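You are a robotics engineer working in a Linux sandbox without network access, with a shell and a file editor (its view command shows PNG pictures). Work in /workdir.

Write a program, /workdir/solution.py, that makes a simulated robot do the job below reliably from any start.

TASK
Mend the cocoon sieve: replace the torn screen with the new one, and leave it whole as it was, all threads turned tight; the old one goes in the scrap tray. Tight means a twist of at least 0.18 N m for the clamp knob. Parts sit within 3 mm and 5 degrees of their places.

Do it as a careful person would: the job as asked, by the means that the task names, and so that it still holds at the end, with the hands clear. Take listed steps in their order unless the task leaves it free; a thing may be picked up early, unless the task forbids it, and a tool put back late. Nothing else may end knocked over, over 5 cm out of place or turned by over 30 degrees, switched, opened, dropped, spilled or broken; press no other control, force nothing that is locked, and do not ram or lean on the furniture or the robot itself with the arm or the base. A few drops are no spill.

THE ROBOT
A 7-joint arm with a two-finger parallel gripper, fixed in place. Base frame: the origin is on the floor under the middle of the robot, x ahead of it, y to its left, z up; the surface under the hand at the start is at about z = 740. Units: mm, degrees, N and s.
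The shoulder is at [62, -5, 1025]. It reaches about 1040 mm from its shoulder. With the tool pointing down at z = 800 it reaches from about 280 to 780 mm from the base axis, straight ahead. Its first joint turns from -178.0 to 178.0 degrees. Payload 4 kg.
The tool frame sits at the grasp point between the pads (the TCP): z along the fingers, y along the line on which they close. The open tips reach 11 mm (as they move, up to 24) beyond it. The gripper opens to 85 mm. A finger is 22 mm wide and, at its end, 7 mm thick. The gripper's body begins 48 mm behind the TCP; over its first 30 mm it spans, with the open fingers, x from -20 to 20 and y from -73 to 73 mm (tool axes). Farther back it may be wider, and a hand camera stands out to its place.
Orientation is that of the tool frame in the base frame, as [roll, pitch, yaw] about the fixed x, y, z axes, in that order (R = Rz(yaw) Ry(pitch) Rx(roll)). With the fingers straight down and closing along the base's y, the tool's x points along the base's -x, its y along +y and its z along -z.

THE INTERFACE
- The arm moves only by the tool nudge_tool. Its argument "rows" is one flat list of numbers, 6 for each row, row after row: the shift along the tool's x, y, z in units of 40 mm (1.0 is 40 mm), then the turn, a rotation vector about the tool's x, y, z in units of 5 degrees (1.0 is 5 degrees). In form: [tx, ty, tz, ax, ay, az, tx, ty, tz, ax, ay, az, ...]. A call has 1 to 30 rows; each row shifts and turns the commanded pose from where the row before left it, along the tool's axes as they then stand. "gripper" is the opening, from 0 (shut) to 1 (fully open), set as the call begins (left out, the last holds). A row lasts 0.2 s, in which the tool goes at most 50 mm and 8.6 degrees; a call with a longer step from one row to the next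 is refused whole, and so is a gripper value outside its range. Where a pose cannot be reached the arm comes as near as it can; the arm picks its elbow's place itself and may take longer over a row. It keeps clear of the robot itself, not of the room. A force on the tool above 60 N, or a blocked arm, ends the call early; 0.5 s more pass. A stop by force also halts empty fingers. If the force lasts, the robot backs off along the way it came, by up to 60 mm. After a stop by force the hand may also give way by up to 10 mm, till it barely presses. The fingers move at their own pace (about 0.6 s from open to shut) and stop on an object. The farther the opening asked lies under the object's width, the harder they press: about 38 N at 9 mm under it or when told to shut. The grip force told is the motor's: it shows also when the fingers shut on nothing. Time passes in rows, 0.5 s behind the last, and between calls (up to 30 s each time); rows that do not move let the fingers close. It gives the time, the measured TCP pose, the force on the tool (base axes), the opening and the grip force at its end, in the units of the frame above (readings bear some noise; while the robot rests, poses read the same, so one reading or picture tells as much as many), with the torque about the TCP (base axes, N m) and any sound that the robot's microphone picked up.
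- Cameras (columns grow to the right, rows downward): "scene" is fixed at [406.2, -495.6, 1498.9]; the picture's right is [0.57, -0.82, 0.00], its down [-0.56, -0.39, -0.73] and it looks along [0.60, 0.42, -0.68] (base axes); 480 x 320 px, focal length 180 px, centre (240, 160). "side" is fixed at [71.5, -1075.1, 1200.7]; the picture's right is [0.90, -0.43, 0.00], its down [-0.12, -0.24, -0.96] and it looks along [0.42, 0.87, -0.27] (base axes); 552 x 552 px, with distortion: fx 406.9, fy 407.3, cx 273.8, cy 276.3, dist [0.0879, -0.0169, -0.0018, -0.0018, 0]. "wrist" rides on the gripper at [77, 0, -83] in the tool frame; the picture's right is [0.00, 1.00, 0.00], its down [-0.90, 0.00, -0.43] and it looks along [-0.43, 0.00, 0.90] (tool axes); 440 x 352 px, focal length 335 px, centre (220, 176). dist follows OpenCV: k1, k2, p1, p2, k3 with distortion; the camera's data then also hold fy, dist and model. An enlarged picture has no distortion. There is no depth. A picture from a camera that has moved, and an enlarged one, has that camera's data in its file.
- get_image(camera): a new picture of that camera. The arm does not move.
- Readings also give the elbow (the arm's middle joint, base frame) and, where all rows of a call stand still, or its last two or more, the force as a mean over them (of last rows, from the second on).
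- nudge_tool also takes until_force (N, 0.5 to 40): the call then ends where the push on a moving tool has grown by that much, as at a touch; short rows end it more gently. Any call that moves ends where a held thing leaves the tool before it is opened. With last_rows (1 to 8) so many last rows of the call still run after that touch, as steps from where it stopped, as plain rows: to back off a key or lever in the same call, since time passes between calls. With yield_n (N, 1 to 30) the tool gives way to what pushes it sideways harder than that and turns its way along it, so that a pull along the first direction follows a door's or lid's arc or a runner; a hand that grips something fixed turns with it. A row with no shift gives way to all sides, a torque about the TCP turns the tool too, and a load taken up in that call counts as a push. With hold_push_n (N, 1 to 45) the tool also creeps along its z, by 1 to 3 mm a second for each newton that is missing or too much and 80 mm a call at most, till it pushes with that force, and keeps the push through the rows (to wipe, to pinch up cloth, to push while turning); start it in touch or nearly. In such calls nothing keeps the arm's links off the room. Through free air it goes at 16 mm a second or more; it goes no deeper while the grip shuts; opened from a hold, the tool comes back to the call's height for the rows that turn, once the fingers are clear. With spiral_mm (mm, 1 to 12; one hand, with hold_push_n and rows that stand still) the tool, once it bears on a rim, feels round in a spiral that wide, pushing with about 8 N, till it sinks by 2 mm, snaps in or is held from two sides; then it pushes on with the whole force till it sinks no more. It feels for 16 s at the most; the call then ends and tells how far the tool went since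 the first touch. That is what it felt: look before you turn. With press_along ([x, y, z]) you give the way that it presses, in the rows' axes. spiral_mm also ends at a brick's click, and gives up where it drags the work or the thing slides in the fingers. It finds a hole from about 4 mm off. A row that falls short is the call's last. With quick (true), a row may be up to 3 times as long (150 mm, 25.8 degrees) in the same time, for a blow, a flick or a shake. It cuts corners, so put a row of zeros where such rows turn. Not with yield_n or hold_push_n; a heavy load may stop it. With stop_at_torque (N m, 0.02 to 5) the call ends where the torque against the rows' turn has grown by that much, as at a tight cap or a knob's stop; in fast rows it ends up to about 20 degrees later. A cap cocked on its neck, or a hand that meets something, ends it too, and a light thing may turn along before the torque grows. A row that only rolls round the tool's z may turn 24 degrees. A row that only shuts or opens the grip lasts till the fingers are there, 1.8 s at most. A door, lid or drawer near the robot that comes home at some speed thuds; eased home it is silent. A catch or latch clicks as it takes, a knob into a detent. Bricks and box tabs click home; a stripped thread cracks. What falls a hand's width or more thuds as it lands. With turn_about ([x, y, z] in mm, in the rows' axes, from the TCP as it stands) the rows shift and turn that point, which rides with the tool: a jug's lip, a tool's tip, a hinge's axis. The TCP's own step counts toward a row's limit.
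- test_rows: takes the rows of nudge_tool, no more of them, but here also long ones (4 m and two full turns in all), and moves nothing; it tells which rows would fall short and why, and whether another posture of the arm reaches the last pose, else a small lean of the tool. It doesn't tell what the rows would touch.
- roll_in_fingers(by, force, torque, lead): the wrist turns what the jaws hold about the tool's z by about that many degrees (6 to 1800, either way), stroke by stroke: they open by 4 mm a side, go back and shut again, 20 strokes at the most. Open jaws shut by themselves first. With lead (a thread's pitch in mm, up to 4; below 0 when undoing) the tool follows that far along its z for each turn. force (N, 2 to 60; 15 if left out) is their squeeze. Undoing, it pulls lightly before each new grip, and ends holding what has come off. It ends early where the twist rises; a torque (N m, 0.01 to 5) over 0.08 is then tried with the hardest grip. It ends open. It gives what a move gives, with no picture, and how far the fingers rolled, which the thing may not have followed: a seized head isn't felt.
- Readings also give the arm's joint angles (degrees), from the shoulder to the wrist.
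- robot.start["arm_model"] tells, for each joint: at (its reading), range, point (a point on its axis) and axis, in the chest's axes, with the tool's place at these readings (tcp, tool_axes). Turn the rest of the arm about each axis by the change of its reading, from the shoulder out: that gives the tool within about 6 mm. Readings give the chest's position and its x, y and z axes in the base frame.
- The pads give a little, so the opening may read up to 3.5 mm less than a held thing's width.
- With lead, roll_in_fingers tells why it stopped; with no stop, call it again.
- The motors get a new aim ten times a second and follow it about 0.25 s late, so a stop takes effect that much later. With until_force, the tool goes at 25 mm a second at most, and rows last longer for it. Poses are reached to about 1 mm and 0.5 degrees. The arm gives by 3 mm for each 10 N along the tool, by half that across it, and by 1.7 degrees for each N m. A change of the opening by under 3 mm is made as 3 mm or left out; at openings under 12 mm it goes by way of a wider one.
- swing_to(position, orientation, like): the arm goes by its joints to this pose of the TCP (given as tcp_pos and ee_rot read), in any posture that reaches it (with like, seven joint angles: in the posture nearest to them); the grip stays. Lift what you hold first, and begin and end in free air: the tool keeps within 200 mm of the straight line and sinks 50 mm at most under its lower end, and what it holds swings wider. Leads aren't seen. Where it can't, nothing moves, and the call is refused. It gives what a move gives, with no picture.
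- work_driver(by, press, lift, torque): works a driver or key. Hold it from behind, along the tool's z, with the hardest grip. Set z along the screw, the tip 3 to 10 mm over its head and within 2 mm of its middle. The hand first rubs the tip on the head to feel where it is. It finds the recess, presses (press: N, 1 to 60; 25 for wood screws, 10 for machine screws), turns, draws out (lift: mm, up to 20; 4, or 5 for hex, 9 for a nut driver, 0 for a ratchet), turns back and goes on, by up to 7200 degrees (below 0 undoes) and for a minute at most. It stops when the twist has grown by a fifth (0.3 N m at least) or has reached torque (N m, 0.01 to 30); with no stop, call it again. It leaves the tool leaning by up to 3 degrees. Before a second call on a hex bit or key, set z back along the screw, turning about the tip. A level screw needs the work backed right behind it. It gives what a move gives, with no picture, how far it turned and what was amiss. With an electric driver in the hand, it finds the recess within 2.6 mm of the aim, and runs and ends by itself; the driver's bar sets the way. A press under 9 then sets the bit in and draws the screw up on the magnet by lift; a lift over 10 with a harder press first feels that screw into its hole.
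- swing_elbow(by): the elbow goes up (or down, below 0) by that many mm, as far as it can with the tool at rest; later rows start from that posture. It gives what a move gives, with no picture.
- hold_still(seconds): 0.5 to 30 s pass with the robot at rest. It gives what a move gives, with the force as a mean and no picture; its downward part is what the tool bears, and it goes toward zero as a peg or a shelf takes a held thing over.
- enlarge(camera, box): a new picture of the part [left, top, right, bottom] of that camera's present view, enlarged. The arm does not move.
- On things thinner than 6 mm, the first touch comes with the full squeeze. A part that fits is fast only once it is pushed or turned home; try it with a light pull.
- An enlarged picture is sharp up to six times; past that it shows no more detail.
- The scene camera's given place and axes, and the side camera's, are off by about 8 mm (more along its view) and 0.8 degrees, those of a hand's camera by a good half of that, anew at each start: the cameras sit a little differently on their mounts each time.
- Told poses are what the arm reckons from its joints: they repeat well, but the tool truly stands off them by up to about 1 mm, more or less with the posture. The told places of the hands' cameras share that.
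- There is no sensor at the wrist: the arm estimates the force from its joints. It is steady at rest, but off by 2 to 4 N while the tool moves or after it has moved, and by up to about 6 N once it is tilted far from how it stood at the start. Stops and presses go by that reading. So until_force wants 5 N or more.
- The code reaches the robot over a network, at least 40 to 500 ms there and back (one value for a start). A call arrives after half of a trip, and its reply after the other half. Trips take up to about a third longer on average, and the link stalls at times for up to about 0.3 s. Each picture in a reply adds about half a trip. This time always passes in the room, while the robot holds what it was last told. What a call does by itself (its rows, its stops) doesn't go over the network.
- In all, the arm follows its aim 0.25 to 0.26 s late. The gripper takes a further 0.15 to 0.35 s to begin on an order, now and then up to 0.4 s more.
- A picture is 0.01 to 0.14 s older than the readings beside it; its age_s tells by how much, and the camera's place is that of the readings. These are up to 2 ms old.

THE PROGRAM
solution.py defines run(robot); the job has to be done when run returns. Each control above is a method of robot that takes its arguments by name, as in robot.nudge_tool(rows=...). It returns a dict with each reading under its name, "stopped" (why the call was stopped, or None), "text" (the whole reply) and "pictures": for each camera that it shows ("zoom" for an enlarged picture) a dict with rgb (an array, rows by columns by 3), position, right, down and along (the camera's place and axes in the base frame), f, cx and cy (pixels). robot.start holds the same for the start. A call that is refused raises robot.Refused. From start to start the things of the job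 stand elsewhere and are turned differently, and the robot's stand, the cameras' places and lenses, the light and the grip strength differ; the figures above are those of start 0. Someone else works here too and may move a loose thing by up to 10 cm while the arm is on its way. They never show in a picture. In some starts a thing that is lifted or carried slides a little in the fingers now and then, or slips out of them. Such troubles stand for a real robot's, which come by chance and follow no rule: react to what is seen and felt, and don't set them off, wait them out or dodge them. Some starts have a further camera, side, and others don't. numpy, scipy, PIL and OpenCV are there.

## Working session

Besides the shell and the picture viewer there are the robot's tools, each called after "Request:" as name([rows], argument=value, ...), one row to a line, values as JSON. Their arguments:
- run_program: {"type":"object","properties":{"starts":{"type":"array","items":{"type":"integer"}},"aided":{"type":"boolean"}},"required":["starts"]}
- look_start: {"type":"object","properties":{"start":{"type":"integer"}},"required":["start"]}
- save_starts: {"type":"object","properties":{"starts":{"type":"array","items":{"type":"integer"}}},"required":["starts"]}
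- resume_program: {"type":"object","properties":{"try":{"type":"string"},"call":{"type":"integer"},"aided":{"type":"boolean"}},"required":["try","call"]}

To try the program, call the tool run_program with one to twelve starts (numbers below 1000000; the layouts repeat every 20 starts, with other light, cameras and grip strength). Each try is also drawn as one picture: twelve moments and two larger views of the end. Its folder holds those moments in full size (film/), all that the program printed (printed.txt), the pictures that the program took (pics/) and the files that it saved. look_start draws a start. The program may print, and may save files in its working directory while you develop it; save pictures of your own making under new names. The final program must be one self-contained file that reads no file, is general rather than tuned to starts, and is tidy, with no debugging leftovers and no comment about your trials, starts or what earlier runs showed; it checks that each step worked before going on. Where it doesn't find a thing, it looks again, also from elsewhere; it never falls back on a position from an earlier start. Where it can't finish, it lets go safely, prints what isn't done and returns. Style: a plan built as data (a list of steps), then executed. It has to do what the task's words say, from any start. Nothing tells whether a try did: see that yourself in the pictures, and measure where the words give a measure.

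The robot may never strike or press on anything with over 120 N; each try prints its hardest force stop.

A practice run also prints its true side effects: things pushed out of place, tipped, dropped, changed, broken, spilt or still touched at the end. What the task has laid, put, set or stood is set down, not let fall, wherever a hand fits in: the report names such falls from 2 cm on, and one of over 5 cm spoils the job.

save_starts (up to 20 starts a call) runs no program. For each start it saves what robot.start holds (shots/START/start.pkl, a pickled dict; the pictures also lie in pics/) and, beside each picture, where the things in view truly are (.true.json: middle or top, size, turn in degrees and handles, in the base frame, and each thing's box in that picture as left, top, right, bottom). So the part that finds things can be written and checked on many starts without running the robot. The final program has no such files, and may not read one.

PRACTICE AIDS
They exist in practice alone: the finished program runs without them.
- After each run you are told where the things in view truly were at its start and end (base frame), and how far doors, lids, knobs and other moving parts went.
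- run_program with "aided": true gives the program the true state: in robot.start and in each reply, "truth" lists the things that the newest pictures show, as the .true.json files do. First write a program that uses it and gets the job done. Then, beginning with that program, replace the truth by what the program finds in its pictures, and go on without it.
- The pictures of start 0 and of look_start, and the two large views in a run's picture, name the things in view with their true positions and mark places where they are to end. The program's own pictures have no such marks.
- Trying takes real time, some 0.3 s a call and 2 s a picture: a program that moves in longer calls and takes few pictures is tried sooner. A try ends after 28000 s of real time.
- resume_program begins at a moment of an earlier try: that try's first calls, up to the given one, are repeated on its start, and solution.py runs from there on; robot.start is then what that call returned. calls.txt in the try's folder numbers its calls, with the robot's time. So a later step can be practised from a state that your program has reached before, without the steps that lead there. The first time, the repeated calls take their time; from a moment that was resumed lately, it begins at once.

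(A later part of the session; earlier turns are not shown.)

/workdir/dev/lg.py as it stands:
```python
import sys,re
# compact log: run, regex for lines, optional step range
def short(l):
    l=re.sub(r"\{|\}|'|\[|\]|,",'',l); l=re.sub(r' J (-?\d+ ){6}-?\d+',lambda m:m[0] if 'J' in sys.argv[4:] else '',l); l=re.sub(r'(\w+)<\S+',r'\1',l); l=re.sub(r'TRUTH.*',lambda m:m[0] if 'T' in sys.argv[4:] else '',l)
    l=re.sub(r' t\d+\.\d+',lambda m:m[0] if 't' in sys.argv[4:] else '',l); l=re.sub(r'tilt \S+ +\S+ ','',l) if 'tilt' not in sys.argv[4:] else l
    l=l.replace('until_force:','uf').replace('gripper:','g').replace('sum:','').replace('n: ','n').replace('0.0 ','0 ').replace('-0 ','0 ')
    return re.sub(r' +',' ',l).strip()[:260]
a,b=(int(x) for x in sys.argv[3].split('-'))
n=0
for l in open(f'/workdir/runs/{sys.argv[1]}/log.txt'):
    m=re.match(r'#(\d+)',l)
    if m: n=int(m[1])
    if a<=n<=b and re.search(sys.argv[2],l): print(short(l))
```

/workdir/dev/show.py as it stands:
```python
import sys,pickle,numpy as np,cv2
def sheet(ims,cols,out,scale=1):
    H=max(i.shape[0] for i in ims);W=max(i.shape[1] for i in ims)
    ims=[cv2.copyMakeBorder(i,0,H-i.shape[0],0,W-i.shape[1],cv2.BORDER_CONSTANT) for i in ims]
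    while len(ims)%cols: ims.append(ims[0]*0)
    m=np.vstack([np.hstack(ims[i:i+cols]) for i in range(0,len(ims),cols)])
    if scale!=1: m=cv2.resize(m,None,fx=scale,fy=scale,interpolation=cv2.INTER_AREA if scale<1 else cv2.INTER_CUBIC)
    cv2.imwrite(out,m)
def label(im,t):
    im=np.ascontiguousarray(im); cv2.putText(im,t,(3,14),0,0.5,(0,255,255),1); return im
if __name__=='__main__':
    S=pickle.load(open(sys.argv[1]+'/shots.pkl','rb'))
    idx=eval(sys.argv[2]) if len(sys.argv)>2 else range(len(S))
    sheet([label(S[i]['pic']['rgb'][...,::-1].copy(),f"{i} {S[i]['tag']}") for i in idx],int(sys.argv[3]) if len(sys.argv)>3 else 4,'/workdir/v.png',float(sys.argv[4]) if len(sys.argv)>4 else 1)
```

```bash
cd /workdir && python3 dev/lg.py 036_start93 '^#|centre|err' 176-195 J | sed -E 's/STOP stopped in row ([0-9]+).*/S\1/' | cut -c1-200; for r in runs/036*; do echo -n "$(basename $r): "; grep -E "slip_on.*'until_force': (12|6.0)" $r/log.txt | sed -E "s/.*until_force': ([0-9.]+).*\} \[[^,]*, [^,]*, ([0-9.]+)\].* w [0-9.]+ J \[[^]]*\] ?(STOP)?.*/\1:\2\3/" | awk -F: '{ if ($1==12) printf "%s ", $2; else if ($2 ~ /STOP/) printf "(%s) ", $2}' | sed 's/STOP/S/g'; echo; done; python3 dev/pics.py 2 1.4 036_start93:39,40
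```

```text
#176 travel n5 -3.8 -123.2 14.9 0.3 0 -0.1 320.9 104.7 928.8 -179.7 0.1 41.9 F -1.6 -1.2 -0.9 M 0.23 -0.03 0.03 w 8.0 J 13 6 -9 124 1 50 19
err 0.72 -0.39 0.16 0.17 0.26 0.29
#177 pic40 look
#178 slip_on uf 15 n30 -1.3 -1.6 19.3 -0.2 0 0.2 319.5 104.9 909.1 -179.9 0 41.3 F 0.4 -2.8 -1.5 M 0.33 0.02 -0.07 w 8.0 J 14 8 -9 127 2 45 18
#179 slip_on uf 15 n9 0.6 1.2 5.4 0 0 0 320.1 104.9 904.3 -179.8 0.1 41.4 F 0 -1.7 -1.2 M 0.22 0 0.2 w 8.0 J 14 9 -9 127 2 44 18
err -0.03 -0.31 0.38 0.12 0.17 -0.2
#180 slip_on n3 0 3.5 0 0 0 0 321.4 103.3 903.8 -179.6 0.1 41.2 F -4.9 2.6 -0.3 M 0.11 -0.02 -0.01 w 8.0 J 13 9 -8 127 2 44 18
#181 slip_on n6 0 -7.0 0 0 0 0 319.6 105.6 904.0 179.8 0.1 41.2 F 1.7 -7.6 -0.2 M 0.38 -0.03 -0.17 w 8.0 J 14 9 -9 127 2 44 16
#182 slip_on n5 3.5 3.5 0 0 0 0 320.7 106.3 903.7 -179.9 0.3 41.2 F -4.5 -3.7 0.9 M 0.12 -0.14 -0.08 w 8.0 J 14 9 -9 127 2 44 17
#183 slip_on n6 -7.0 0 0 0 0 0 319.0 103.9 904.1 -179.8 -0.2 41.6 F 3.3 1.9 -2.5 M 0.11 0.12 0.06 w 8.0 J 14 9 -9 128 2 44 18
#184 slip_on n1 3.2 0.8 0 0 0 0 320.3 104.1 903.7 -179.8 0.1 41.5 F -0.7 -0.8 -0.9 M 0.18 0.11 0.03 w 8.0 J 14 9 -9 127 2 44 18
centre -0.28 0.81 play 2.9 res -0.33 0.13
#185 slip_on uf 6.0 n8 0.3 -0.1 11.8 -0.2 0 -0.1 320.5 104.5 893.6 179.5 0.6 41.4 F -0.1 -0.7 2.4 M -0.09 0.21 0.1 w 8.0 J 15 11 -9 128 3 42 16
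err 0.04 0.09 1.68 -0.74 0.08 -0.2
#186 slip_on uf 12 n15 0.3 -0.2 56.2 0.5 0.5 -0.2 320.4 104.7 882.3 179.3 -0.3 41.4 F -0.7 -1.3 0.9 M 0.13 -0.25 -0.05 w 8.0 J 15 12 -8 130 4 38 15 S6
err -0.06 0.29 44.88 -0.29 -0.73 -0.2
#187 slip_on uf 30 n6 -0.1 0.4 -21.6 0.7 -0.4 -0.2 319.6 103.4 899.4 -178.6 0.7 41.7 F -0.7 -2.1 -13.8 M 0.37 0.58 -0.1 w 8.4 J 13 10 -9 127 1 44 20
err -0.86 -1.01 -4.52 0.61 1.41 0.09
#188 slip_on n3 0 3.5 0 0 0 0 323.4 101.9 900 -178.6 0.7 41.6 F -1.3 1.8 -10.7 M 0.22 0.48 -0.3 w 8.8 J 12 10 -9 127 1 44 20
#189 slip_on n6 0 -7.0 0 0 0 0 318.6 105.9 899.9 -178.9 0.8 42.1 F -0.6 -2.7 -11.8 M 0.17 0.29 0.15 w 8.8 J 13 10 -9 127 1 44 19
#190 slip_on n5 3.5 3.5 0 0 0 0 322.5 105.7 899.7 -178.9 0.8 41.7 F -3.1 -2.0 -10.1 M 0.24 0.13 -0.06 w 8.8 J 13 10 -9 127 1 44 19
#191 slip_on n6 -7.0 0 0 0 0 0 319.5 103.5 901.8 -178.9 0 42.2 F -0.4 3.7 -9.0 M 0.39 0.11 0.09 w 8.8 J 12 9 -9 128 1 44 20
#192 slip_on n1 4.0 0.7 0 0 0 0 322.0 104.8 900.8 -178.8 0.5 41.9 F -1.8 3.5 -9.7 M 0.06 0.15 0.07 w 8.8 J 13 10 -9 127 1 44 20
centre 0.53 0.74 play 6.2 res 0.88 -0.01
#193 slip_on uf 6.0 n6 -0.8 0.1 8.9 -1.2 0.5 0.3 321.0 105.2 896.0 179.7 -0.4 41.6 F -4.5 3.9 -0.5 M 0.19 -0.02 0.12 w 8.0 J 14 10 -9 128 2 41 17
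err -0.35 0.99 4.08 0.07 -0.54 -0.
#194 slip_on uf 12 n15 -0.6 0.8 58.6 0.3 -0.5 0 319.9 106.2 885.6 179.3 -0.4 41.7 F -2.4 0.2 -0.1 M -0.16 0 -0.07 w 8.0 J 15 11 -9 130 4 39 15 S6
err -1.45 1.99 48.18 -0.22 -0.8 0.1
#195 slip_on uf 30 n5 -0.2 2.6 -18.3 0.7 -0.5 0.1 321.6 104.0 899.0 -179.4 0.2 41.7 F -1.3 -0.9 -13.9 M 0.37 0.25 -0.02 w 8.8 J 13 10 -9 127 2 43 19
err 0.25 -0.21 -4.92 0.35 0.51 0.1
036_start82: 817.3 842.2 861.6 885.7S 
036_start87: 817.3 839.1 861.2 881.1 
036_start88: 820.5 841.7 (896.2S) (894.3S) (894.3S) 860.7 878.7 
036_start89: 824.5S 839.0 859.5 879.9 
036_start91: (895.8S) 882.8S 884.4S (901.3S) 884.4S 888.6S 818.8 837.9 861.0 877.5 
036_start92: 
036_start93: 815.7 882.3S 885.6S (896.3S) (898.1S) (901.1S) (895.1S) (895.3S) (893.6S) 883.4S (900.2S) 882.3S 884.8S 886.1S (899.2S) (901.0S) (896.6S) 883.1S 885.8S (897.3S) 882.9S 
036_start94: 816.5 839.6 862.1 876.9 
```

View /workdir/v.png

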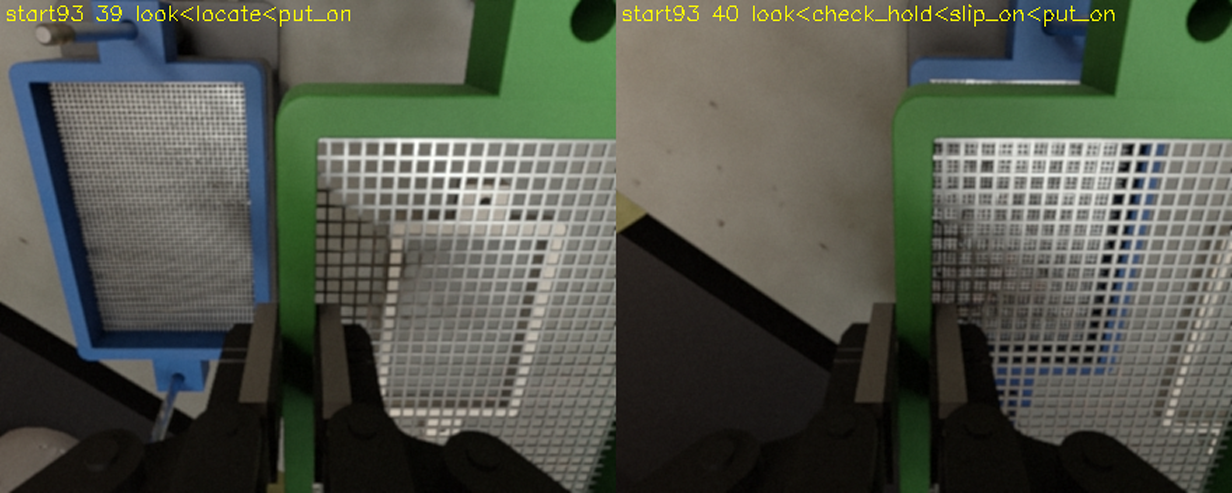

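```bash
cd /workdir && wc -l src/*.py dev/*.py && cat src/a_head.py src/b_parts.py
```

```text
   69 src/a_head.py
   93 src/b_parts.py
  208 src/c_eye.py
  173 src/d_arm.py
   53 src/e_grasp.py
  236 src/f_bench.py
  401 src/g_job.py
   58 dev/base.py
   14 dev/build.py
   20 dev/cov.py
    6 dev/edit.py
   21 dev/geo1.py
   12 dev/jam.py
   13 dev/lg.py
    2 dev/met.py
   51 dev/mock.py
   12 dev/offs.py
   32 dev/pics.py
   14 dev/show.py
    6 dev/st.py
   37 dev/t1.py
   19 dev/t10.py
   26 dev/t2.py
   17 dev/t3.py
   11 dev/t4.py
   23 dev/t5.py
   25 dev/t6.py
   12 dev/t7.py
    6 dev/t8.py
   11 dev/t9.py
  103 dev/tail.py
   13 dev/tail_survey.py
   10 dev/tr.py
   17 dev/x1.py
   27 dev/x2.py
   11 dev/x3.py
    8 dev/x4.py
   14 dev/x5.py
   22 dev/x6.py
   16 dev/x7.py
   24 dev/x8.py
 1946 total
"""Mend the cocoon sieve: swap its torn screen for the new one and clamp it up again.

Lengths are in mm and angles in degrees. Poses are 4 x 4 matrices in the base frame.
A part's own frame sits in the middle of its top face, with x along its length.
"""
from contextlib import suppress
from dataclasses import dataclass
from functools import cache
from typing import Callable

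import cv2
import numpy as np
from scipy.optimize import least_squares
from scipy.spatial.transform import Rotation

inv = np.linalg.inv
norm = np.linalg.norm


class Trouble(Exception):
    """A step did not work."""


# ---------------------------------------------------------------- geometry

def shift(x=0.0, y=0.0, z=0.0):
    pose = np.eye(4)
    pose[:3, 3] = x, y, z
    return pose


def turn(axis, angle):
    pose = np.eye(4)
    pose[:3, :3] = Rotation.from_euler(axis, angle, degrees=True).as_matrix()
    return pose


def flat(x, y, z, yaw):
    return shift(x, y, z) @ turn("z", yaw)


def nudged(change):
    """The pose for a shift and a rotation vector."""
    pose = shift(*change[:3])
    pose[:3, :3] = Rotation.from_rotvec(change[3:], degrees=True).as_matrix()
    return pose


def change_of(pose):
    """The shift and the rotation vector of a pose."""
    return np.r_[pose[:3, 3], Rotation.from_matrix(pose[:3, :3]).as_rotvec(degrees=True)]


def carry(pose, points):
    return np.asarray(points, float) @ pose[:3, :3].T + pose[:3, 3]


def yaw_of(pose):
    return np.degrees(np.arctan2(pose[1, 0], pose[0, 0]))


def wrap(angle, period=360.0):
    return (angle + period / 2) % period - period / 2


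def grid(*axes):
    return np.stack(np.meshgrid(*axes, indexing="ij"), -1)


# ---------------------------------------------------------------- the parts

TABLE = 740.0
BODY_X, BODY_Y, WALL = 80.0, 55.0, 8.0      # half length, half width and wall of a screen
LUG_X, LUG_Y = 104.0, 14.0
STUD_X, HOLE_R = 93.0, 3.75
STUD_TOP, STUD_PIN = 138.0, 12.0            # heights count from the table; a stud ends in a thinner, threaded pin
PAN_TOP, PAN_WALL, PLATE_X, PLATE_Y = 44.0, 4.0, 107.0, 59.0
KNOB_R, KNOB_RIM = 14.0, 9.0                # radius and thickness of a knob's knurled disc
TRAY_X, TRAY_Y, TRAY_FLOOR = 135.0, 85.0, 4.0


def line(start, end, spacing=3.0):
    """Rows of x, y and the normal to the right of the way along a straight edge."""
    start, way = np.array(start, float), np.subtract(end, start)
    length = norm(way)
    along = np.linspace(1.5, length - 1.5, max(2, int(length / spacing)))[:, None]
    return np.c_[start + along * way / length, np.tile([way[1], -way[0]] / length, (len(along), 1))]


def circle(x, radius, count, outward=1.0):
    angle = np.linspace(0, 2 * np.pi, count, endpoint=False)
    ray = np.c_[np.cos(angle), np.sin(angle)]
    return np.c_[radius * ray + [x, 0], outward * ray]


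def both_ends(*edges):
    half = np.vstack(edges)
    return np.vstack([half, -half])


def box_edges(x, y, corner):
    return both_ends(line((x, corner - y), (x, y - corner)), line((x - corner, y), (corner - x, y)))


def inner_edges(wall):
    x, y = BODY_X - wall, BODY_Y - wall
    return both_ends(line((-x, y), (x, y)), line((x, y), (x, -y), 2))


def ring_edges(corner=6.0):
    return np.vstack([inner_edges(WALL), both_ends(
        line((BODY_X - corner, BODY_Y), (corner - BODY_X, BODY_Y)),
        line((BODY_X, corner - BODY_Y), (BODY_X, -LUG_Y), 2), line((BODY_X, LUG_Y), (BODY_X, BODY_Y - corner), 2),
        line((BODY_X, -LUG_Y), (LUG_X, -LUG_Y), 2), line((LUG_X, LUG_Y), (BODY_X, LUG_Y), 2),
        line((LUG_X, -LUG_Y), (LUG_X, LUG_Y), 2), circle(STUD_X, HOLE_R, 12, -1.0))])


@dataclass(frozen=True, eq=False)
class Part:
    name: str
    height: float
    tint: Callable          # how much a colour is the part's own, with the table as (1, 1, 1)
    contrast: float         # the least by which its tint stands out from what is round it
    edges: np.ndarray
    half: tuple
    least_score: float = 0.5    # the share of its outline that has to show in a look over the table


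def ring(name, height, tint, contrast):
    return Part(name, height, tint, contrast, ring_edges(), (LUG_X, BODY_Y), 0.4)


def knob(name):
    return Part(name, 15.0, red, 0.2, circle(0, KNOB_R + 0.2, 48), (KNOB_R, KNOB_R))      # the knurl stands out a little


def red(r, g, b):
    return r - np.maximum(g, b)


def dark(r, g, b):
    return 1 - np.minimum((r + g + b) / 3, 1.1)


FRAME = ring("clamp frame", 16.0, lambda r, g, b: np.minimum(np.minimum(r, g), b), 0.12)
YELLOW = ring("yellow screen", 22.0, lambda r, g, b: np.minimum(r, g) - b, 0.15)
GREEN = ring("green screen", 22.0, lambda r, g, b: g - np.maximum(r, b), 0.1)
TORN = ring("torn screen", 22.0, lambda r, g, b: b - r, 0.1)
NEW = ring("new screen", 22.0, lambda r, g, b: b - r, 0.15)
KNOBS = knob("first clamp knob"), knob("second clamp knob")
PAN = Part("sieve pan", PAN_TOP, lambda r, g, b: (r + g + b) / 3, 0.25, inner_edges(PAN_WALL), (PLATE_X, PLATE_Y))
TRAY = Part("scrap tray", 35.0, dark, 0.2, box_edges(TRAY_X, TRAY_Y, 15), (TRAY_X, TRAY_Y))
KNOB_PAIR = Part("sieve", 15.0, red, 0.3, both_ends(circle(STUD_X, KNOB_R, 32)), (PLATE_X, PLATE_Y), 0.56)
SCREENS = TORN, GREEN, YELLOW, FRAME        # as they are stacked, from the pan up


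def seat_height(part):
    """Height over the table of a part's top face in the finished sieve."""
    count = {PAN: 0, NEW: 1, TORN: 1, GREEN: 2, YELLOW: 3}.get(part, 4)
    return PAN_TOP + sum(one.height for one in SCREENS[:count]) + part.height * (part in (*KNOBS, KNOB_PAIR))
```

```bash
cd /workdir && cat src/c_eye.py src/d_arm.py
```

```text
# ---------------------------------------------------------------- seeing

MOUNT = shift(77.0, 0.0, -82.6) @ turn("y", -25.5) @ turn("z", 90)     # the wrist camera, as told


def tip_reach(opening):
    """How far the finger tips stand beyond the TCP."""
    return np.interp(opening, [0, 25, 45, 65, 85], [24.0, 23.5, 21.5, 17.5, 11.0])


class View:
    """A picture of the wrist camera, with the pose of the tool that it was taken from."""

    def __init__(self, eye, picture, opening):
        self.eye, self.opening = eye, opening
        self.rgb = np.asarray(picture["rgb"], np.float32)
        self.focal, self.centre = picture["f"], np.array([picture["cx"], picture["cy"]]) - 0.5
        told = shift(*picture["position"])
        told[:3, :3] = Rotation.from_matrix(np.c_[picture["right"], picture["down"], picture["along"]]).as_matrix()
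        self.tool = told @ inv(MOUNT)
        self.mask_fingers()

    def mask_fingers(self):
        self.open = np.ones(self.rgb.shape[:2], np.uint8)
        gap, tip = self.opening / 2 - 3, tip_reach(self.opening) + 4
        finger = np.array([(x, y, z) for x in (-15, 15) for y, z in
                           ((gap, tip), (gap + 14, tip), (gap + 28, -12), (gap, -30))])
        knuckle = np.array([(x, y, z) for x in (-20, 20) for y, z in
                            ((gap, -15), (gap + 30, -15), (76, -48), (0, -48))])
        for side in (-1, 1):
            for piece in (finger, knuckle):
                self.cover(carry(self.tool, piece * [1, side, 1]))

    @property
    def camera(self):
        return self.tool @ self.eye.mount

    def project(self, points, camera=None):
        local = carry(inv(self.camera if camera is None else camera), points)
        return self.centre + self.focal * local[..., :2] / np.maximum(local[..., 2:], 5.0)

    def cover(self, corners):
        """Rule out what lies behind a convex body."""
        hull = cv2.convexHull(np.clip(self.project(corners), -2e4, 2e4).astype(np.int32))
        cv2.fillConvexPoly(self.open, hull, 0)

    def cover_part(self, part, pose):
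        for x, y in ((BODY_X, BODY_Y), (LUG_X, LUG_Y)) if part not in KNOBS else (part.half,):
            self.cover(carry(pose, grid([-x - 1, x + 1], [-y - 1, y + 1], [0, -part.height]).reshape(-1, 3)))

    def colours(self):
        return self.rgb / self.eye.table_colour

    def tint(self, part):
        return part.tint(*np.moveaxis(self.colours(), -1, 0)).astype(np.float32)

    def sample(self, image, pixels):
        """The image at these pixels, and which of them can be seen."""
        pixels = np.clip(pixels, -1e4, 1e4).astype(np.float32)
        return (cv2.remap(image, pixels, None, cv2.INTER_LINEAR, borderMode=cv2.BORDER_REPLICATE),
                cv2.remap(self.open, pixels, None, cv2.INTER_NEAREST) > 0)


@dataclass
class Edges:
    """Points of a part's outline, and where a view shows them."""
    view: View
    points: np.ndarray
    pixels: np.ndarray
    normals: np.ndarray
    weights: np.ndarray     # how much each point says about the part's x and y
    sought: np.ndarray      # the same, summed over all points in view

    def misses(self, pose, camera=None):
        shown = self.view.project(carry(pose, self.points), camera)
        return np.sum((shown - self.pixels) * self.normals, 1)


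def trace(view, image, pose, points, outward, span, least):
    """Seek the steepest fall of the image across each point's edge, within span pixels."""
    at = view.project(carry(pose, points))
    tangent = view.project(carry(pose, points + np.cross([0, 0, 1], outward))) - at
    tangent /= norm(tangent, axis=1, keepdims=True) + 1e-9
    normal = tangent[:, ::-1] * [1, -1]
    normal *= np.sign(np.sum(normal * (view.project(carry(pose, points + outward)) - at), 1))[:, None]
    steps = np.arange(-np.ceil(span) - 1.5, np.ceil(span) + 1.6, 0.5)
    profile, seen = 0, True
    for aside in (-1, 0, 1):
        values, shown = view.sample(image, (at + aside * tangent)[:, None] + steps[:, None] * normal[:, None])
        profile, seen = profile + values / 3, seen & shown.all(1)
    fall, steps = profile[:, :-4] - profile[:, 4:], steps[2:-2]
    best = 1 + np.argmax((fall * (1 - 0.4 * (steps / (span + 0.5)) ** 2))[:, 1:-1], 1)
    before, peak, after = (fall[np.arange(len(best)), best + k] for k in (-1, 0, 1))
    offset = steps[best] + 0.25 * np.clip((after - before) / np.maximum(2 * peak - before - after, 1e-6), -1, 1)
    good = seen & (peak > least)
    weights = outward[:, :2] ** 2
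    return Edges(view, points[good], (at + offset[:, None] * normal)[good], normal[good],
                 weights[good], weights[seen].sum(0))


def trace_part(view, part, pose, span):
    """Trace a part's top face, but for edges that a sliver of its side blurs, or else its silhouette."""
    points, outward = (np.pad(half, ((0, 0), (0, 1))) for half in np.hsplit(part.edges, 2))
    ray = carry(inv(pose), view.camera[:3, 3]) - points
    side = np.sum(ray * outward, 1) * part.height * view.focal / np.sum(ray * ray, 1)
    image, clear = view.tint(part), side > min(span, 3) + 1
    if part in KNOBS:
        points[side > 0, 2] = -KNOB_RIM
        image, clear = image / (view.colours()[..., 0] + 0.1), np.isfinite(side)
    elif part is TRAY:
        points[side > 0, 2] = -part.height
        clear = np.isfinite(side)
    elif part is FRAME:         # the white frame does not stand out from the mesh within it
        clear |= (side < 0.5) & (np.sum(points * outward, 1) > 0)
    elif part is not PAN:       # the pan's rim stands out from its shaded walls alone
        clear |= side < 0.5
    return trace(view, image, pose, points[clear], outward[clear], span, 0.25 * part.contrast)


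def softened(misses, scale=0.5):
    """Residuals whose squares sum to a loss that shrugs off outliers."""
    return np.sign(misses) * np.sqrt(np.log1p((misses / scale) ** 2))


class Eye:
    """Finds parts in wrist pictures."""

    def __init__(self):
        self.mount = MOUNT
        self.table_colour = np.full(3, 150, np.float32)

    def plan_view(self, views, image_of, places, height):
        """The pictures laid onto a level plane: the mean image at these places, and where it is known."""
        points = np.dstack([places, np.full(places.shape[:2], height)])
        total, weight = 0, 0
        for view in views:
            values, seen = view.sample(image_of(view), view.project(points))
            share = seen / np.sum((points - view.camera[:3, 3]) ** 2, -1) ** 3 * 1e16
            total, weight = total + np.atleast_3d(values) * share[..., None], weight + share
        return np.squeeze(total / np.maximum(weight, 1e-9)[..., None]), weight > 0

    def spot(self, part, views, height, places, yaws, penalty=0.0):
        """Search these places and yaws. Returns the best pose and the share of its outline that shows."""
        cell = places[1, 0, 0] - places[0, 0, 0]
        image, known = self.plan_view(views, lambda view: view.tint(part), places, height)
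        image = cv2.GaussianBlur(image.astype(np.float32), (0, 0), 1.5 / cell)
        known = cv2.erode(known.astype(np.uint8), np.ones((5, 5), np.uint8))
        slope = [known * 6 / cell * one for one in np.gradient(image)]
        middle = int(norm(part.half) / cell) + 2
        best = -np.inf, None, 0.0
        for yaw in yaws:
            axes = turn("z", yaw)[:2, :2]
            cells = tuple(np.round(part.edges[:, :2] @ axes.T / cell).astype(int).T + middle)
            score = 0
            for axis, normals in zip(axes.T, part.edges[:, 2:].T):
                outline = np.zeros((2 * middle + 1,) * 2, np.float32)
                np.add.at(outline, cells, -normals / abs(part.edges[:, 2:]).sum())
                step = np.clip((axis[0] * slope[0] + axis[1] * slope[1]) / part.contrast, -1, 1)
                score = score + cv2.filter2D(step.astype(np.float32), -1, outline, borderType=cv2.BORDER_CONSTANT)
            score = cv2.GaussianBlur(score, (0, 0), 0.7)
            merit = score - penalty
            if merit.max() > best[0]:
                at = np.unravel_index(merit.argmax(), merit.shape)
                best = merit[at], flat(*places[at], height, yaw), score[at]
        return best[1:]

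    def fit(self, part, views, pose, give, spans=(7, 4, 2, 1.5)):
        """Refine a pose by the edges. give is how far it may be off in each of its six ways.

        Returns the pose and the share of the outline in view that agrees with it,
        lengthwise or across, whichever is less.
        """
        change = np.zeros(6)
        for span in spans:
            found = [trace_part(view, part, pose @ nudged(change * give), span) for view in views]

            def residuals(trial):
                placed = pose @ nudged(trial * give)
                return np.concatenate([softened(edges.misses(placed), span / 3) for edges in found] + [trial])

            change = least_squares(residuals, change, x_scale=1 / np.maximum(give, 0.05), max_nfev=15).x
        pose = pose @ nudged(change * give)
        agreeing = sum(edges.weights[abs(edges.misses(pose)) < 1.0].sum(0) for edges in found)
        return pose, min(agreeing / np.maximum(sum(edges.sought for edges in found), len(part.edges) / 40))

    def calibrate(self, views, poses, height):
        """Work out the camera's true mount from views all round the clamp frame.

        poses holds the frame's pose as each view shows it alone. Returns its true pose.
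        """
        give = np.r_[5, 5, 5, 0.5, 0.5, 0.5, 20, 20, 0.3, 0, 0, 5, np.tile([0.3, 0.3, 0.3, 0.04, 0.04, 0.04], len(views))]
        first = flat(*poses[0][:2, 3], height, yaw_of(poses[0]))
        found = [trace_part(view, FRAME, pose, 1.5) for view, pose in zip(views, poses)]

        def residuals(trial):
            mount, frame, *slack = map(nudged, (trial * give).reshape(-1, 6))
            return np.concatenate([
                softened(edges.misses(first @ frame, edges.view.tool @ play @ MOUNT @ mount), scale) * 0.6
                for edges, play in zip(found, slack)] + [trial])

        change = np.zeros(len(give))
        for scale in (30.0, 3.0, 0.5):
            change = least_squares(residuals, change, max_nfev=25).x
        mount, frame = (change * give).reshape(-1, 6)[:2]
        self.mount = MOUNT @ nudged(mount)
        return first @ nudged(frame)


# ---------------------------------------------------------------- moving

DOWN = turn("x", 180)       # fingers down, with the camera toward the heading


def hand(position, heading, lean=0.0):
    """A pose of the tool. A lean swings the finger tips toward the camera's side."""
    return flat(*position, heading) @ DOWN @ turn("y", lean)


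def heading_of(tool):
    return np.degrees(np.arctan2(tool[0, 1], -tool[1, 1]))


class Arm:
    """Moves the tool to poses of the base frame."""

    def __init__(self, robot):
        self.robot = robot
        self.take_in(robot.start)
        model = robot.start["arm_model"]
        base, shoulder, _, elbow, _, wrist, _ = np.array(model["point"])
        self.shoulder = np.r_[base[:2], shoulder[2]] + robot.start["chest position"]
        upper, lower, bend = norm(elbow - shoulder), norm(wrist - elbow), np.radians(model["range"][3][1])
        self.stretched, self.folded = upper + lower, np.hypot(upper + lower * np.cos(bend), lower * np.sin(bend))
        self.hand_length = norm(model["tcp"] - wrist)

    def take_in(self, reading):
        self.reading, self.opening = reading, reading["width"]
        self.pose = shift(*reading["tcp_pos"]) @ turn("xyz", reading["ee_rot"])

    @property
    def twist(self):
        """How far the upper arm is turned from the posture with the elbow over the shoulder."""
        return abs(self.reading["joint angles"][2])

    def polar(self, point):
        """Distance and bearing of a point from the first joint's axis."""
        x, y = point[:2] - self.shoulder[:2]
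        return np.hypot(x, y), np.degrees(np.arctan2(y, x))

    def point(self, distance, bearing, height):
        return carry(flat(*self.shoulder[:2], height, bearing), [distance, 0, 0])

    def wrist_roll(self, tool):
        """The last joint's angle at this pose, with the elbow up."""
        return wrap(heading_of(tool) - self.polar(tool[:3, 3])[1])

    def leeway(self, tool):
        """How far the wrist can still go out from the shoulder, and in toward it."""
        wrist = carry(tool, [0, 0, -self.hand_length])
        reach = norm(wrist - self.shoulder)
        return self.stretched - reach, min(reach - self.folded, self.polar(wrist)[0] - 130)

    def call(self, name, **arguments):
        try:
            self.take_in(getattr(self.robot, name)(**arguments))
        except self.robot.Refused as refusal:
            raise Trouble(f"the arm refused a move ({refusal})") from None
        return self.reading["stopped"]

    def way(self, goals, step):
        """Poses from here through the goals, round the base and within the range of the wrist."""
        stations = []
        for tool in (self.pose, *goals):
            upright = hand(tool[:3, 3], heading_of(tool))
            stations.append(np.r_[self.polar(tool[:3, 3]), tool[2, 3], self.wrist_roll(tool),
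                                  change_of(inv(upright) @ tool)[3:]])
        here, last_joint = stations[0], self.reading["joint angles"][6]
        here[3] = last_joint + wrap(here[3] - last_joint)
        poses = [self.pose]
        for station in stations[1:]:
            change = station - here
            if abs(wrap(change[3])) < 10:
                change[3] = wrap(change[3])
            length = norm([change[0], np.radians(change[1]) * max(here[0], station[0]), change[2]])
            count = int(max(1, np.ceil(length / step), np.ceil(norm([change[1] + change[3], *change[4:]]) / 8)))
            poses += [hand(self.point(*at[:3]), at[1] + at[3]) @ nudged(np.r_[0, 0, 0, at[4:]])
                      for at in here + np.linspace(0, 1, count + 1)[1:, None] * change]
            here = here + change
        return poses

    def send(self, steps, **options):
        """Run steps of the tool, in mm and degrees. Returns why the arm stopped early, if it did."""
        rows = np.array(steps, float) / [40, 40, 40, 5, 5, 5]
        for first in range(0, len(rows), 30):
            if stopped := self.call("nudge_tool", rows=rows[first:first + 30].ravel().tolist(), **options):
                return stopped
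        return None

    def try_go(self, *goals, step=40.0, **options):
        at, *poses = self.way(goals, step)
        steps = []
        for pose in poses:      # the arm takes tenths, so what is rounded off goes into the next step
            steps.append(np.round(change_of(inv(at) @ pose), 1))
            at = at @ nudged(steps[-1])
        return self.send(steps, **options)

    def go(self, *goals, **options):
        if stopped := self.try_go(*goals, **options):
            raise Trouble(f"the arm was stopped ({stopped})")
        if norm(self.pose[:3, 3] - goals[-1][:3, 3]) > 6:
            raise Trouble("the arm fell short of its goal")

    def feel(self, goal, step=3.0, force=6.0, **options):
        """Go slowly until something is met. Returns how much of the way was left."""
        met = self.try_go(goal, step=step, until_force=force, **options)
        return norm(self.pose[:3, 3] - goal[:3, 3]) if met else 0.0

    def drag(self, goal):
        """Go against a drag, making up for what the arm gives, and then ease off. Returns whether the way was free."""
        lead = np.eye(4)
        for _ in range(6):
            if self.try_go(goal, step=5, until_force=25):
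                return False
            lead = lead @ inv(self.pose) @ goal
            if norm((goal - self.pose)[:3, 3]) < 0.8:
                break
        self.try_go(self.pose @ inv(lead), step=5)
        return True

    def centre(self, aim, reach):
        """Nudge the tool to each side of where it was last sent, then set it in the middle of the room that it had.

        Returns that pose and the room's width.
        """
        ends = []
        for step in np.array([(0, 1), (0, -2), (1, 1), (-2, 0)]) * reach:
            count = int(np.ceil(norm(step) / 1.2))
            self.send([np.r_[step / count, 0, 0, 0, 0]] * count)
            ends.append(carry(inv(aim), self.pose[:3, 3])[:2])
        middle = (np.max(ends, 0) + np.min(ends, 0)) / 2
        self.send([np.r_[middle + [reach, 0], 0, 0, 0, 0]])
        return aim @ shift(*middle), np.ptp(ends, axis=0).max()

    def raised(self, tool, height):
        """The pose lifted to this height, and moved in or out if it were beyond reach there."""
        tool = shift(0, 0, max(0.0, height - tool[2, 3])) @ tool
        bearing = self.polar(tool[:3, 3])[1]
        outward = self.point(5, bearing, 0) - self.point(0, bearing, 0)
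        for _ in range(60):
            out, back = self.leeway(tool)
            if min(out, back) < 6:
                tool = shift(*np.sign(out - back) * outward) @ tool
        return tool

    def travel(self, goal, height, **options):
        """Go up to this height, across, and down to the goal."""
        up, over = self.raised(self.pose, height), self.raised(goal, height)
        straight = norm(up - over) < 45 and norm(up[:3, :3] - over[:3, :3]) < 0.1
        needed = [] if straight else [one for one, end in ((up, self.pose), (over, goal)) if norm(one - end) > 3]
        self.go(*needed, goal, **options)

    def straighten(self, height):
        """Rise to this height, with the elbow over the shoulder. A held part keeps its tilt, or the arm would refuse."""
        self.go(self.raised(self.pose, height - 150))
        bearing = float(self.polar(self.pose[:3, 3])[1])
        for orientation, roll in (([180, -17, bearing], 0), (self.reading["ee_rot"], float(self.wrist_roll(self.pose)))):
            with suppress(Trouble):
                self.call("swing_to", position=self.point(430, bearing, height).tolist(),
                          orientation=list(orientation), like=[bearing, 5, 0, 72, 0, 86, roll])
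                return

    def roll(self, angle):
        """Turn the upright tool clockwise. Returns the twist that it then meets."""
        self.send([[0, 0, 0, 0, 0, angle]])
        return self.reading["moment"][2]

    def grip(self, opening):
        self.send([np.zeros(6)], gripper=opening / 85)
        return self.opening
```

```bash
cd /workdir && cat src/e_grasp.py src/f_bench.py
```

```text
# ---------------------------------------------------------------- grasps

@dataclass(frozen=True, eq=False)
class Grasp:
    tool: np.ndarray        # the tool's pose in the part's frame
    thickness: float
    lean: float = 0.0

    @property
    def opening(self):
        return self.thickness + 16


def grasp_at(x, y, depth, heading, thickness, lean):
    """A pinch whose finger tips reach this deep under the top face, at x and y."""
    reach, slant = tip_reach(thickness), np.radians(lean)
    tips = hand([x, y, 11 * np.sin(slant) - depth], heading, lean)
    return Grasp(tips @ shift(0, 0, -reach), thickness, lean)


def wall_grasps(lean=0.0, along=18.0):
    """Pinches of a long wall. The camera then sees the nearer lug."""
    return [grasp_at(end * along, side * (BODY_Y - WALL / 2), 13.0, 90 - 90 * end, WALL, lean)
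            for end in (1, -1) for side in (1, -1)]


def lug_grasps(lean):
    """Pinches of a lug and the short wall behind it."""
    thickness = LUG_X - BODY_X + WALL
    return [grasp_at(end * (LUG_X - thickness / 2), side * 8 * np.sin(np.radians(lean)), 13.5, side * 90, thickness, lean)
            for end in (1, -1) for side in (1, -1)]


def knob_grasp(heading, lean=0.0):
    return grasp_at(0, 0, 11.0, heading, 2 * KNOB_R, lean)


def grasps_of(part, leans=(0,)):
    if part in KNOBS:
        return [knob_grasp(heading, lean) for heading in range(0, 360, 30) for lean in leans]
    return [grasp for lean in leans for grasp in wall_grasps(lean) + (lug_grasps(lean) if lean else [])]


@cache
def hand_points(opening):
    """Points all over the outside of the gripper, its camera and the wrist, in the tool's frame."""
    gap = opening / 2
    boxes = [(-11, 11, gap + 8, 0, 24), (-16, 16, gap + 26, -25, 0), (-20, 20, gap + 34, -60, -25),
             (-46, 46, 46, -190, -65), (-50, 50, 50, -350, -230), (55, 105, 25, -115, -60)]
    return np.vstack([grid(np.linspace(back, front, 3), np.linspace(-side, side, 5), np.linspace(top, end, 4))
                      .reshape(-1, 3) for back, front, side, top, end in boxes])


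# ---------------------------------------------------------------- the bench

PLACES = grid(np.arange(150.0, 1150.0, 3.0), np.arange(-900.0, 600.0, 3.0))
ALL_YAWS = np.arange(0.0, 180.0, 3.0)
# distance, bearing, height and lean of the tool for a look over the whole table, and for a second one
SURVEYS = ([(430, bearing, 480, 17) for bearing in (36, 2, -32, -66)]
           + [(560, bearing, 470, 29) for bearing in (-58, -32, -6, 20)],
           [(620, bearing, 430, 36) for bearing in (33, 7, -19, -45)]
           + [(440, bearing, 380, 10) for bearing in (-70, -45, -20, 5, 30)])
# how far a pose may be off, in its six ways
LEVEL = np.array([5, 5, 0.15, 0.02, 0.02, 3])
UNSURE = np.array([6, 6, 6, 0.5, 0.5, 3])
CLEAR = 205.0           # height over the table at which the hand and its load pass over everything
HIGH = 480.0            # and at which the arm can swing freely


def footprint(pose, half, margin):
    local = carry(inv(pose), np.dstack([PLACES, np.zeros(PLACES.shape[:2])]))
    return (abs(local[..., 0]) < half[0] + margin) & (abs(local[..., 1]) < half[1] + margin)


def distances(places, pose):
    return norm(places - pose[:2, 3], axis=-1)


def same_way(pose, like):
    """The parts look the same end for end: of the two poses, the one that is turned like the other."""
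    return pose @ turn("z", 180) if pose[:3, 0] @ like[:3, 0] < 0 else pose


class Bench:
    """What is known of the table and the things on it, and the looks that keep it true."""

    def __init__(self, robot):
        self.robot, self.arm, self.eye = robot, Arm(robot), Eye()
        self.table = TABLE
        self.pan = self.home = None                 # the pan's pose at the height of the table, and where it belongs
        self.fitted = [*SCREENS, *KNOBS]            # what is on the studs
        self.loose = {NEW: None, TRAY: None}        # the poses of everything else
        self.bare = None                            # where the table showed bare
        self.held = self.grasp = self.in_hand = None

    @property
    def top(self):
        """The uppermost layer of the sieve."""
        return max([PAN, *(part for part in self.fitted if part not in KNOBS)], key=seat_height)

    def seat(self, part):
        """A part's pose in the finished sieve."""
        along = STUD_X * (1 - 2 * KNOBS.index(part)) if part in KNOBS else 0
        return self.pan @ shift(along, 0, seat_height(part))

    def place_of(self, part):
        return self.loose[part] if part in self.loose else self.seat(part)

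    def note(self, part, pose):
        if part in self.loose:
            self.loose[part] = flat(*pose[:3, 3], yaw_of(pose))
        else:
            self.pan = same_way(flat(*pose[:2, 3], self.table, yaw_of(pose)), np.eye(4) if self.pan is None else self.pan)

    def travel(self, goal, **options):
        if self.arm.twist > 110:
            self.arm.straighten(self.table + HIGH)
        self.arm.travel(self.arm.raised(goal, 0), self.table + CLEAR, **options)

    def look(self):
        """Take a picture. It tells the tool's pose more finely than the readings do."""
        view = View(self.eye, self.robot.get_image(camera="wrist")["pictures"]["wrist"], self.arm.opening)
        self.arm.pose = view.tool
        return view

    def sight(self, part, views, guess, radius=20, give=LEVEL):
        """The part's pose if it shows within the radius of the guess, else None."""
        axis = np.arange(-radius - norm(part.half) - 8, radius + norm(part.half) + 8, 2.0)
        places = grid(guess[0, 3] + axis, guess[1, 3] + axis)
        yaws = yaw_of(guess) + (np.zeros(1) if part in KNOBS else np.arange(-12, 13, 3))
        pose, _ = self.eye.spot(part, views, guess[2, 3], places, yaws, 1.0 * (distances(places, guess) > radius))
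        pose, agreement = self.eye.fit(part, views, pose, give * [1, 1, 1, 1, 1, part not in KNOBS])
        return pose if agreement > 0.55 else None

    def locate(self, part):
        """See from here just where a part is."""
        view = self.look()
        if self.held:
            view.cover_part(self.held, view.tool @ self.in_hand)
        pose = self.sight(part, [view], self.place_of(part))
        if pose is None:
            raise Trouble(f"the {part.name} is not where it should be")
        self.note(part, pose)
        return self.place_of(part)

    def overlook(self, part):
        """See from high above just where a large thing is."""
        distance, bearing = self.arm.polar(self.place_of(part)[:3, 3])
        near = np.clip(distance - 35, 380, 620)
        lean = 25.5 + np.degrees(np.arctan2(distance - 35 - near, 400))
        self.travel(hand(self.arm.point(near, bearing, self.table + 320), bearing, lean), gripper=1.0)
        return self.locate(part)

    # ---- the whole table

    def sweep(self, stations):
        views = []
        for distance, bearing, height, lean in stations:
            self.travel(hand(self.arm.point(distance, bearing, self.table + height), bearing, lean), gripper=1.0)
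            views.append(self.look())
        return views

    def survey(self):
        """Look over the table and find everything, each thing nearest to where it last was."""
        mark = KNOB_PAIR if set(KNOBS) <= set(self.fitted) else self.top
        self.arm.straighten(self.table + HIGH)
        views = []
        for stations in SURVEYS:
            views += self.sweep(stations)
            if self.bare is None:
                rgb, known = self.eye.plan_view(views, lambda view: view.rgb, PLACES, self.table)
                middle = distances(PLACES, shift(*self.arm.point(500, -20, 0))) < 280
                self.eye.table_colour = np.median(rgb[known & middle], 0).astype(np.float32)
            found, missing = {}, []
            for part, last in {mark: self.pan, **self.loose}.items():
                penalty = 0.0 if last is None else distances(PLACES, last) / 1000
                for other, pose in found.items():
                    if other.half == part.half or part in KNOBS and other is mark:
                        penalty = penalty + footprint(pose, other.half, 0)
                height = self.table + (seat_height(mark) if part is mark else part.height)
                pose, score = self.eye.spot(part, views, height, PLACES, [0] if part in KNOBS else ALL_YAWS, penalty)
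                if score < part.least_score:
                    missing.append(part.name)
                else:
                    found[part] = pose if last is None else same_way(pose, last)
            if not missing:
                break
        before = self.pan
        for part, pose in found.items():
            self.note(part, pose)
        if self.home is not None and norm((self.pan - before)[:2, 3]) > 25:     # someone else has moved the sieve
            self.home = self.pan @ inv(before) @ self.home
        self.map_table(views)
        if missing:
            raise Trouble("not found: " + ", ".join(missing))

    def map_table(self, views):
        """Mark where the table is bare: even, of its own colour, and all of a piece."""
        colours, known = self.eye.plan_view(views, View.colours, PLACES, self.table)
        colours = cv2.GaussianBlur(colours.astype(np.float32), (0, 0), 1.0)
        light = np.maximum(colours.mean(-1), 0.01)
        even = norm(np.gradient(light), axis=0) < 0.06
        grey = np.ptp(colours, axis=-1) < 0.16 * light
        bare = (known & even & grey & (light > 0.6) & (light < 1.35)).astype(np.uint8)
        _, pieces, sizes, _ = cv2.connectedComponentsWithStats(bare, connectivity=4)
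        self.bare = pieces == 1 + np.argmax(sizes[1:, cv2.CC_STAT_AREA])

    def touch_table(self):
        """Feel how high the table is."""
        grasp = knob_grasp(self.arm.polar(self.pan[:3, 3])[1] - yaw_of(self.pan))
        tool = self.find_room(KNOBS[0], grasp, self.pan) @ grasp.tool
        tool[2, 3] = self.table + tip_reach(0)
        self.travel(shift(0, 0, 40) @ tool, gripper=0.0)
        if not self.arm.feel(shift(0, 0, 4) @ tool, step=4) and not self.arm.feel(shift(0, 0, -25) @ tool, step=1):
            raise Trouble("the table was not felt")
        rise = shift(0, 0, self.arm.pose[2, 3] - tool[2, 3])
        self.table += rise[2, 3]
        self.pan = rise @ self.pan
        self.loose = {part: rise @ pose for part, pose in self.loose.items()}

    def calibrate(self):
        """Look at the sieve from all round to learn how the camera sits on the hand."""
        views, top = [], self.seat(FRAME)
        bearing = self.arm.polar(top[:3, 3])[1]
        for roll, aside, height in ((-135, 50, 155), (-135, -50, 110), (-45, -50, 155), (-45, 50, 110),
                                    (45, 50, 155), (45, -50, 110), (135, -50, 155), (135, 50, 110)):
            self.travel(hand(top[:3, 3] + [0, 0, height], bearing + roll) @ shift(0.4 * height - 55, aside), gripper=1.0)
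            views.append(self.look())
        for radius, give, needed in ((30, UNSURE, 4), (6, LEVEL, 6)):
            poses = {view: self.sight(FRAME, [view], top, radius, give) for view in views}
            poses = {view: pose for view, pose in poses.items() if pose is not None}
            if len(poses) < needed:
                raise Trouble("the clamp frame does not show from enough sides")
            top = self.eye.calibrate(list(poses), list(poses.values()), top[2, 3])
        self.note(FRAME, top)
        self.home = self.pan

    # ---- choosing

    def things(self):
        return {KNOB_PAIR: self.seat(KNOB_PAIR), **self.loose}

    def strain(self, pose, grasp, margin=6):
        """How awkward a grasp is with the part at this pose; infinite if the hand cannot reach it or would hit something."""
        tool = pose @ grasp.tool
        spare, roll = min(np.multiply(self.arm.leeway(tool), (1, 2))), abs(self.arm.wrist_roll(tool))
        if spare < 8 + margin:
            return np.inf
        points = carry(tool, np.vstack([np.zeros(3), hand_points(grasp.opening)]))
        for thing, place in self.things().items():
            local = carry(inv(place), points)
            over = np.all(abs(local[:, :2]) < np.add(thing.half, margin), 1)
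            if not over[0] and np.any(over & (local[:, 2] < margin)):
                return np.inf
        return max(0, 90 - spare) + max(0, roll - 80) / 2 + 4 * max(0, roll - 150) + grasp.lean

    def best_grasp(self, grasps, *poses):
        """The grasp that is easiest at all of these poses, or None, and its strain."""
        strains = [sum(self.strain(pose, grasp) for pose in poses) for grasp in grasps]
        least = min(strains, default=np.inf)
        return grasps[np.argmin(strains)] if least < np.inf else None, least

    def taken(self, things, margin):
        return np.any([footprint(pose, thing.half, margin) for thing, pose in things.items()], 0)

    def find_room(self, part, grasp, near, kept=()):
        """A bare place close to a pose, where the part can be laid down in this grasp and picked up again."""
        square = np.dstack([grid(*[np.arange(-150.0, 151.0, 3.0)] * 2), np.zeros((101, 101))])
        choices = []
        for margin, extra in ((22, 0), (12, 500)):
            taken = (~self.bare | self.taken(self.things() | dict(kept), 0.7 * margin)).astype(np.float32)
            for swing in np.arange(-180, 180, 15):
                yaw = yaw_of(near) + swing
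                shape = np.all(abs(carry(turn("z", -yaw), square))[..., :2] < np.add(part.half, (10, margin)), -1)
                places = PLACES[::4, ::4][cv2.filter2D(taken, -1, shape.astype(np.float32))[::4, ::4] < 0.5]
                choices += [(way + abs(swing) + extra, *place, yaw) for way, place in zip(distances(places, near), places)]
        best = np.inf, None
        for cost, x, y, yaw in sorted(choices):
            if cost > best[0]:
                break
            pose = flat(x, y, self.table + part.height, yaw)
            cost += 3 * self.strain(pose, grasp, 18)
            if grasp.lean and cost < best[0]:
                cost += 3 * self.best_grasp(grasps_of(part), pose, self.seat(part))[1]
            if cost < best[0]:
                best = cost, pose
        if best[1] is None:
            raise Trouble(f"there is no room for the {part.name}")
        return best[1]
```

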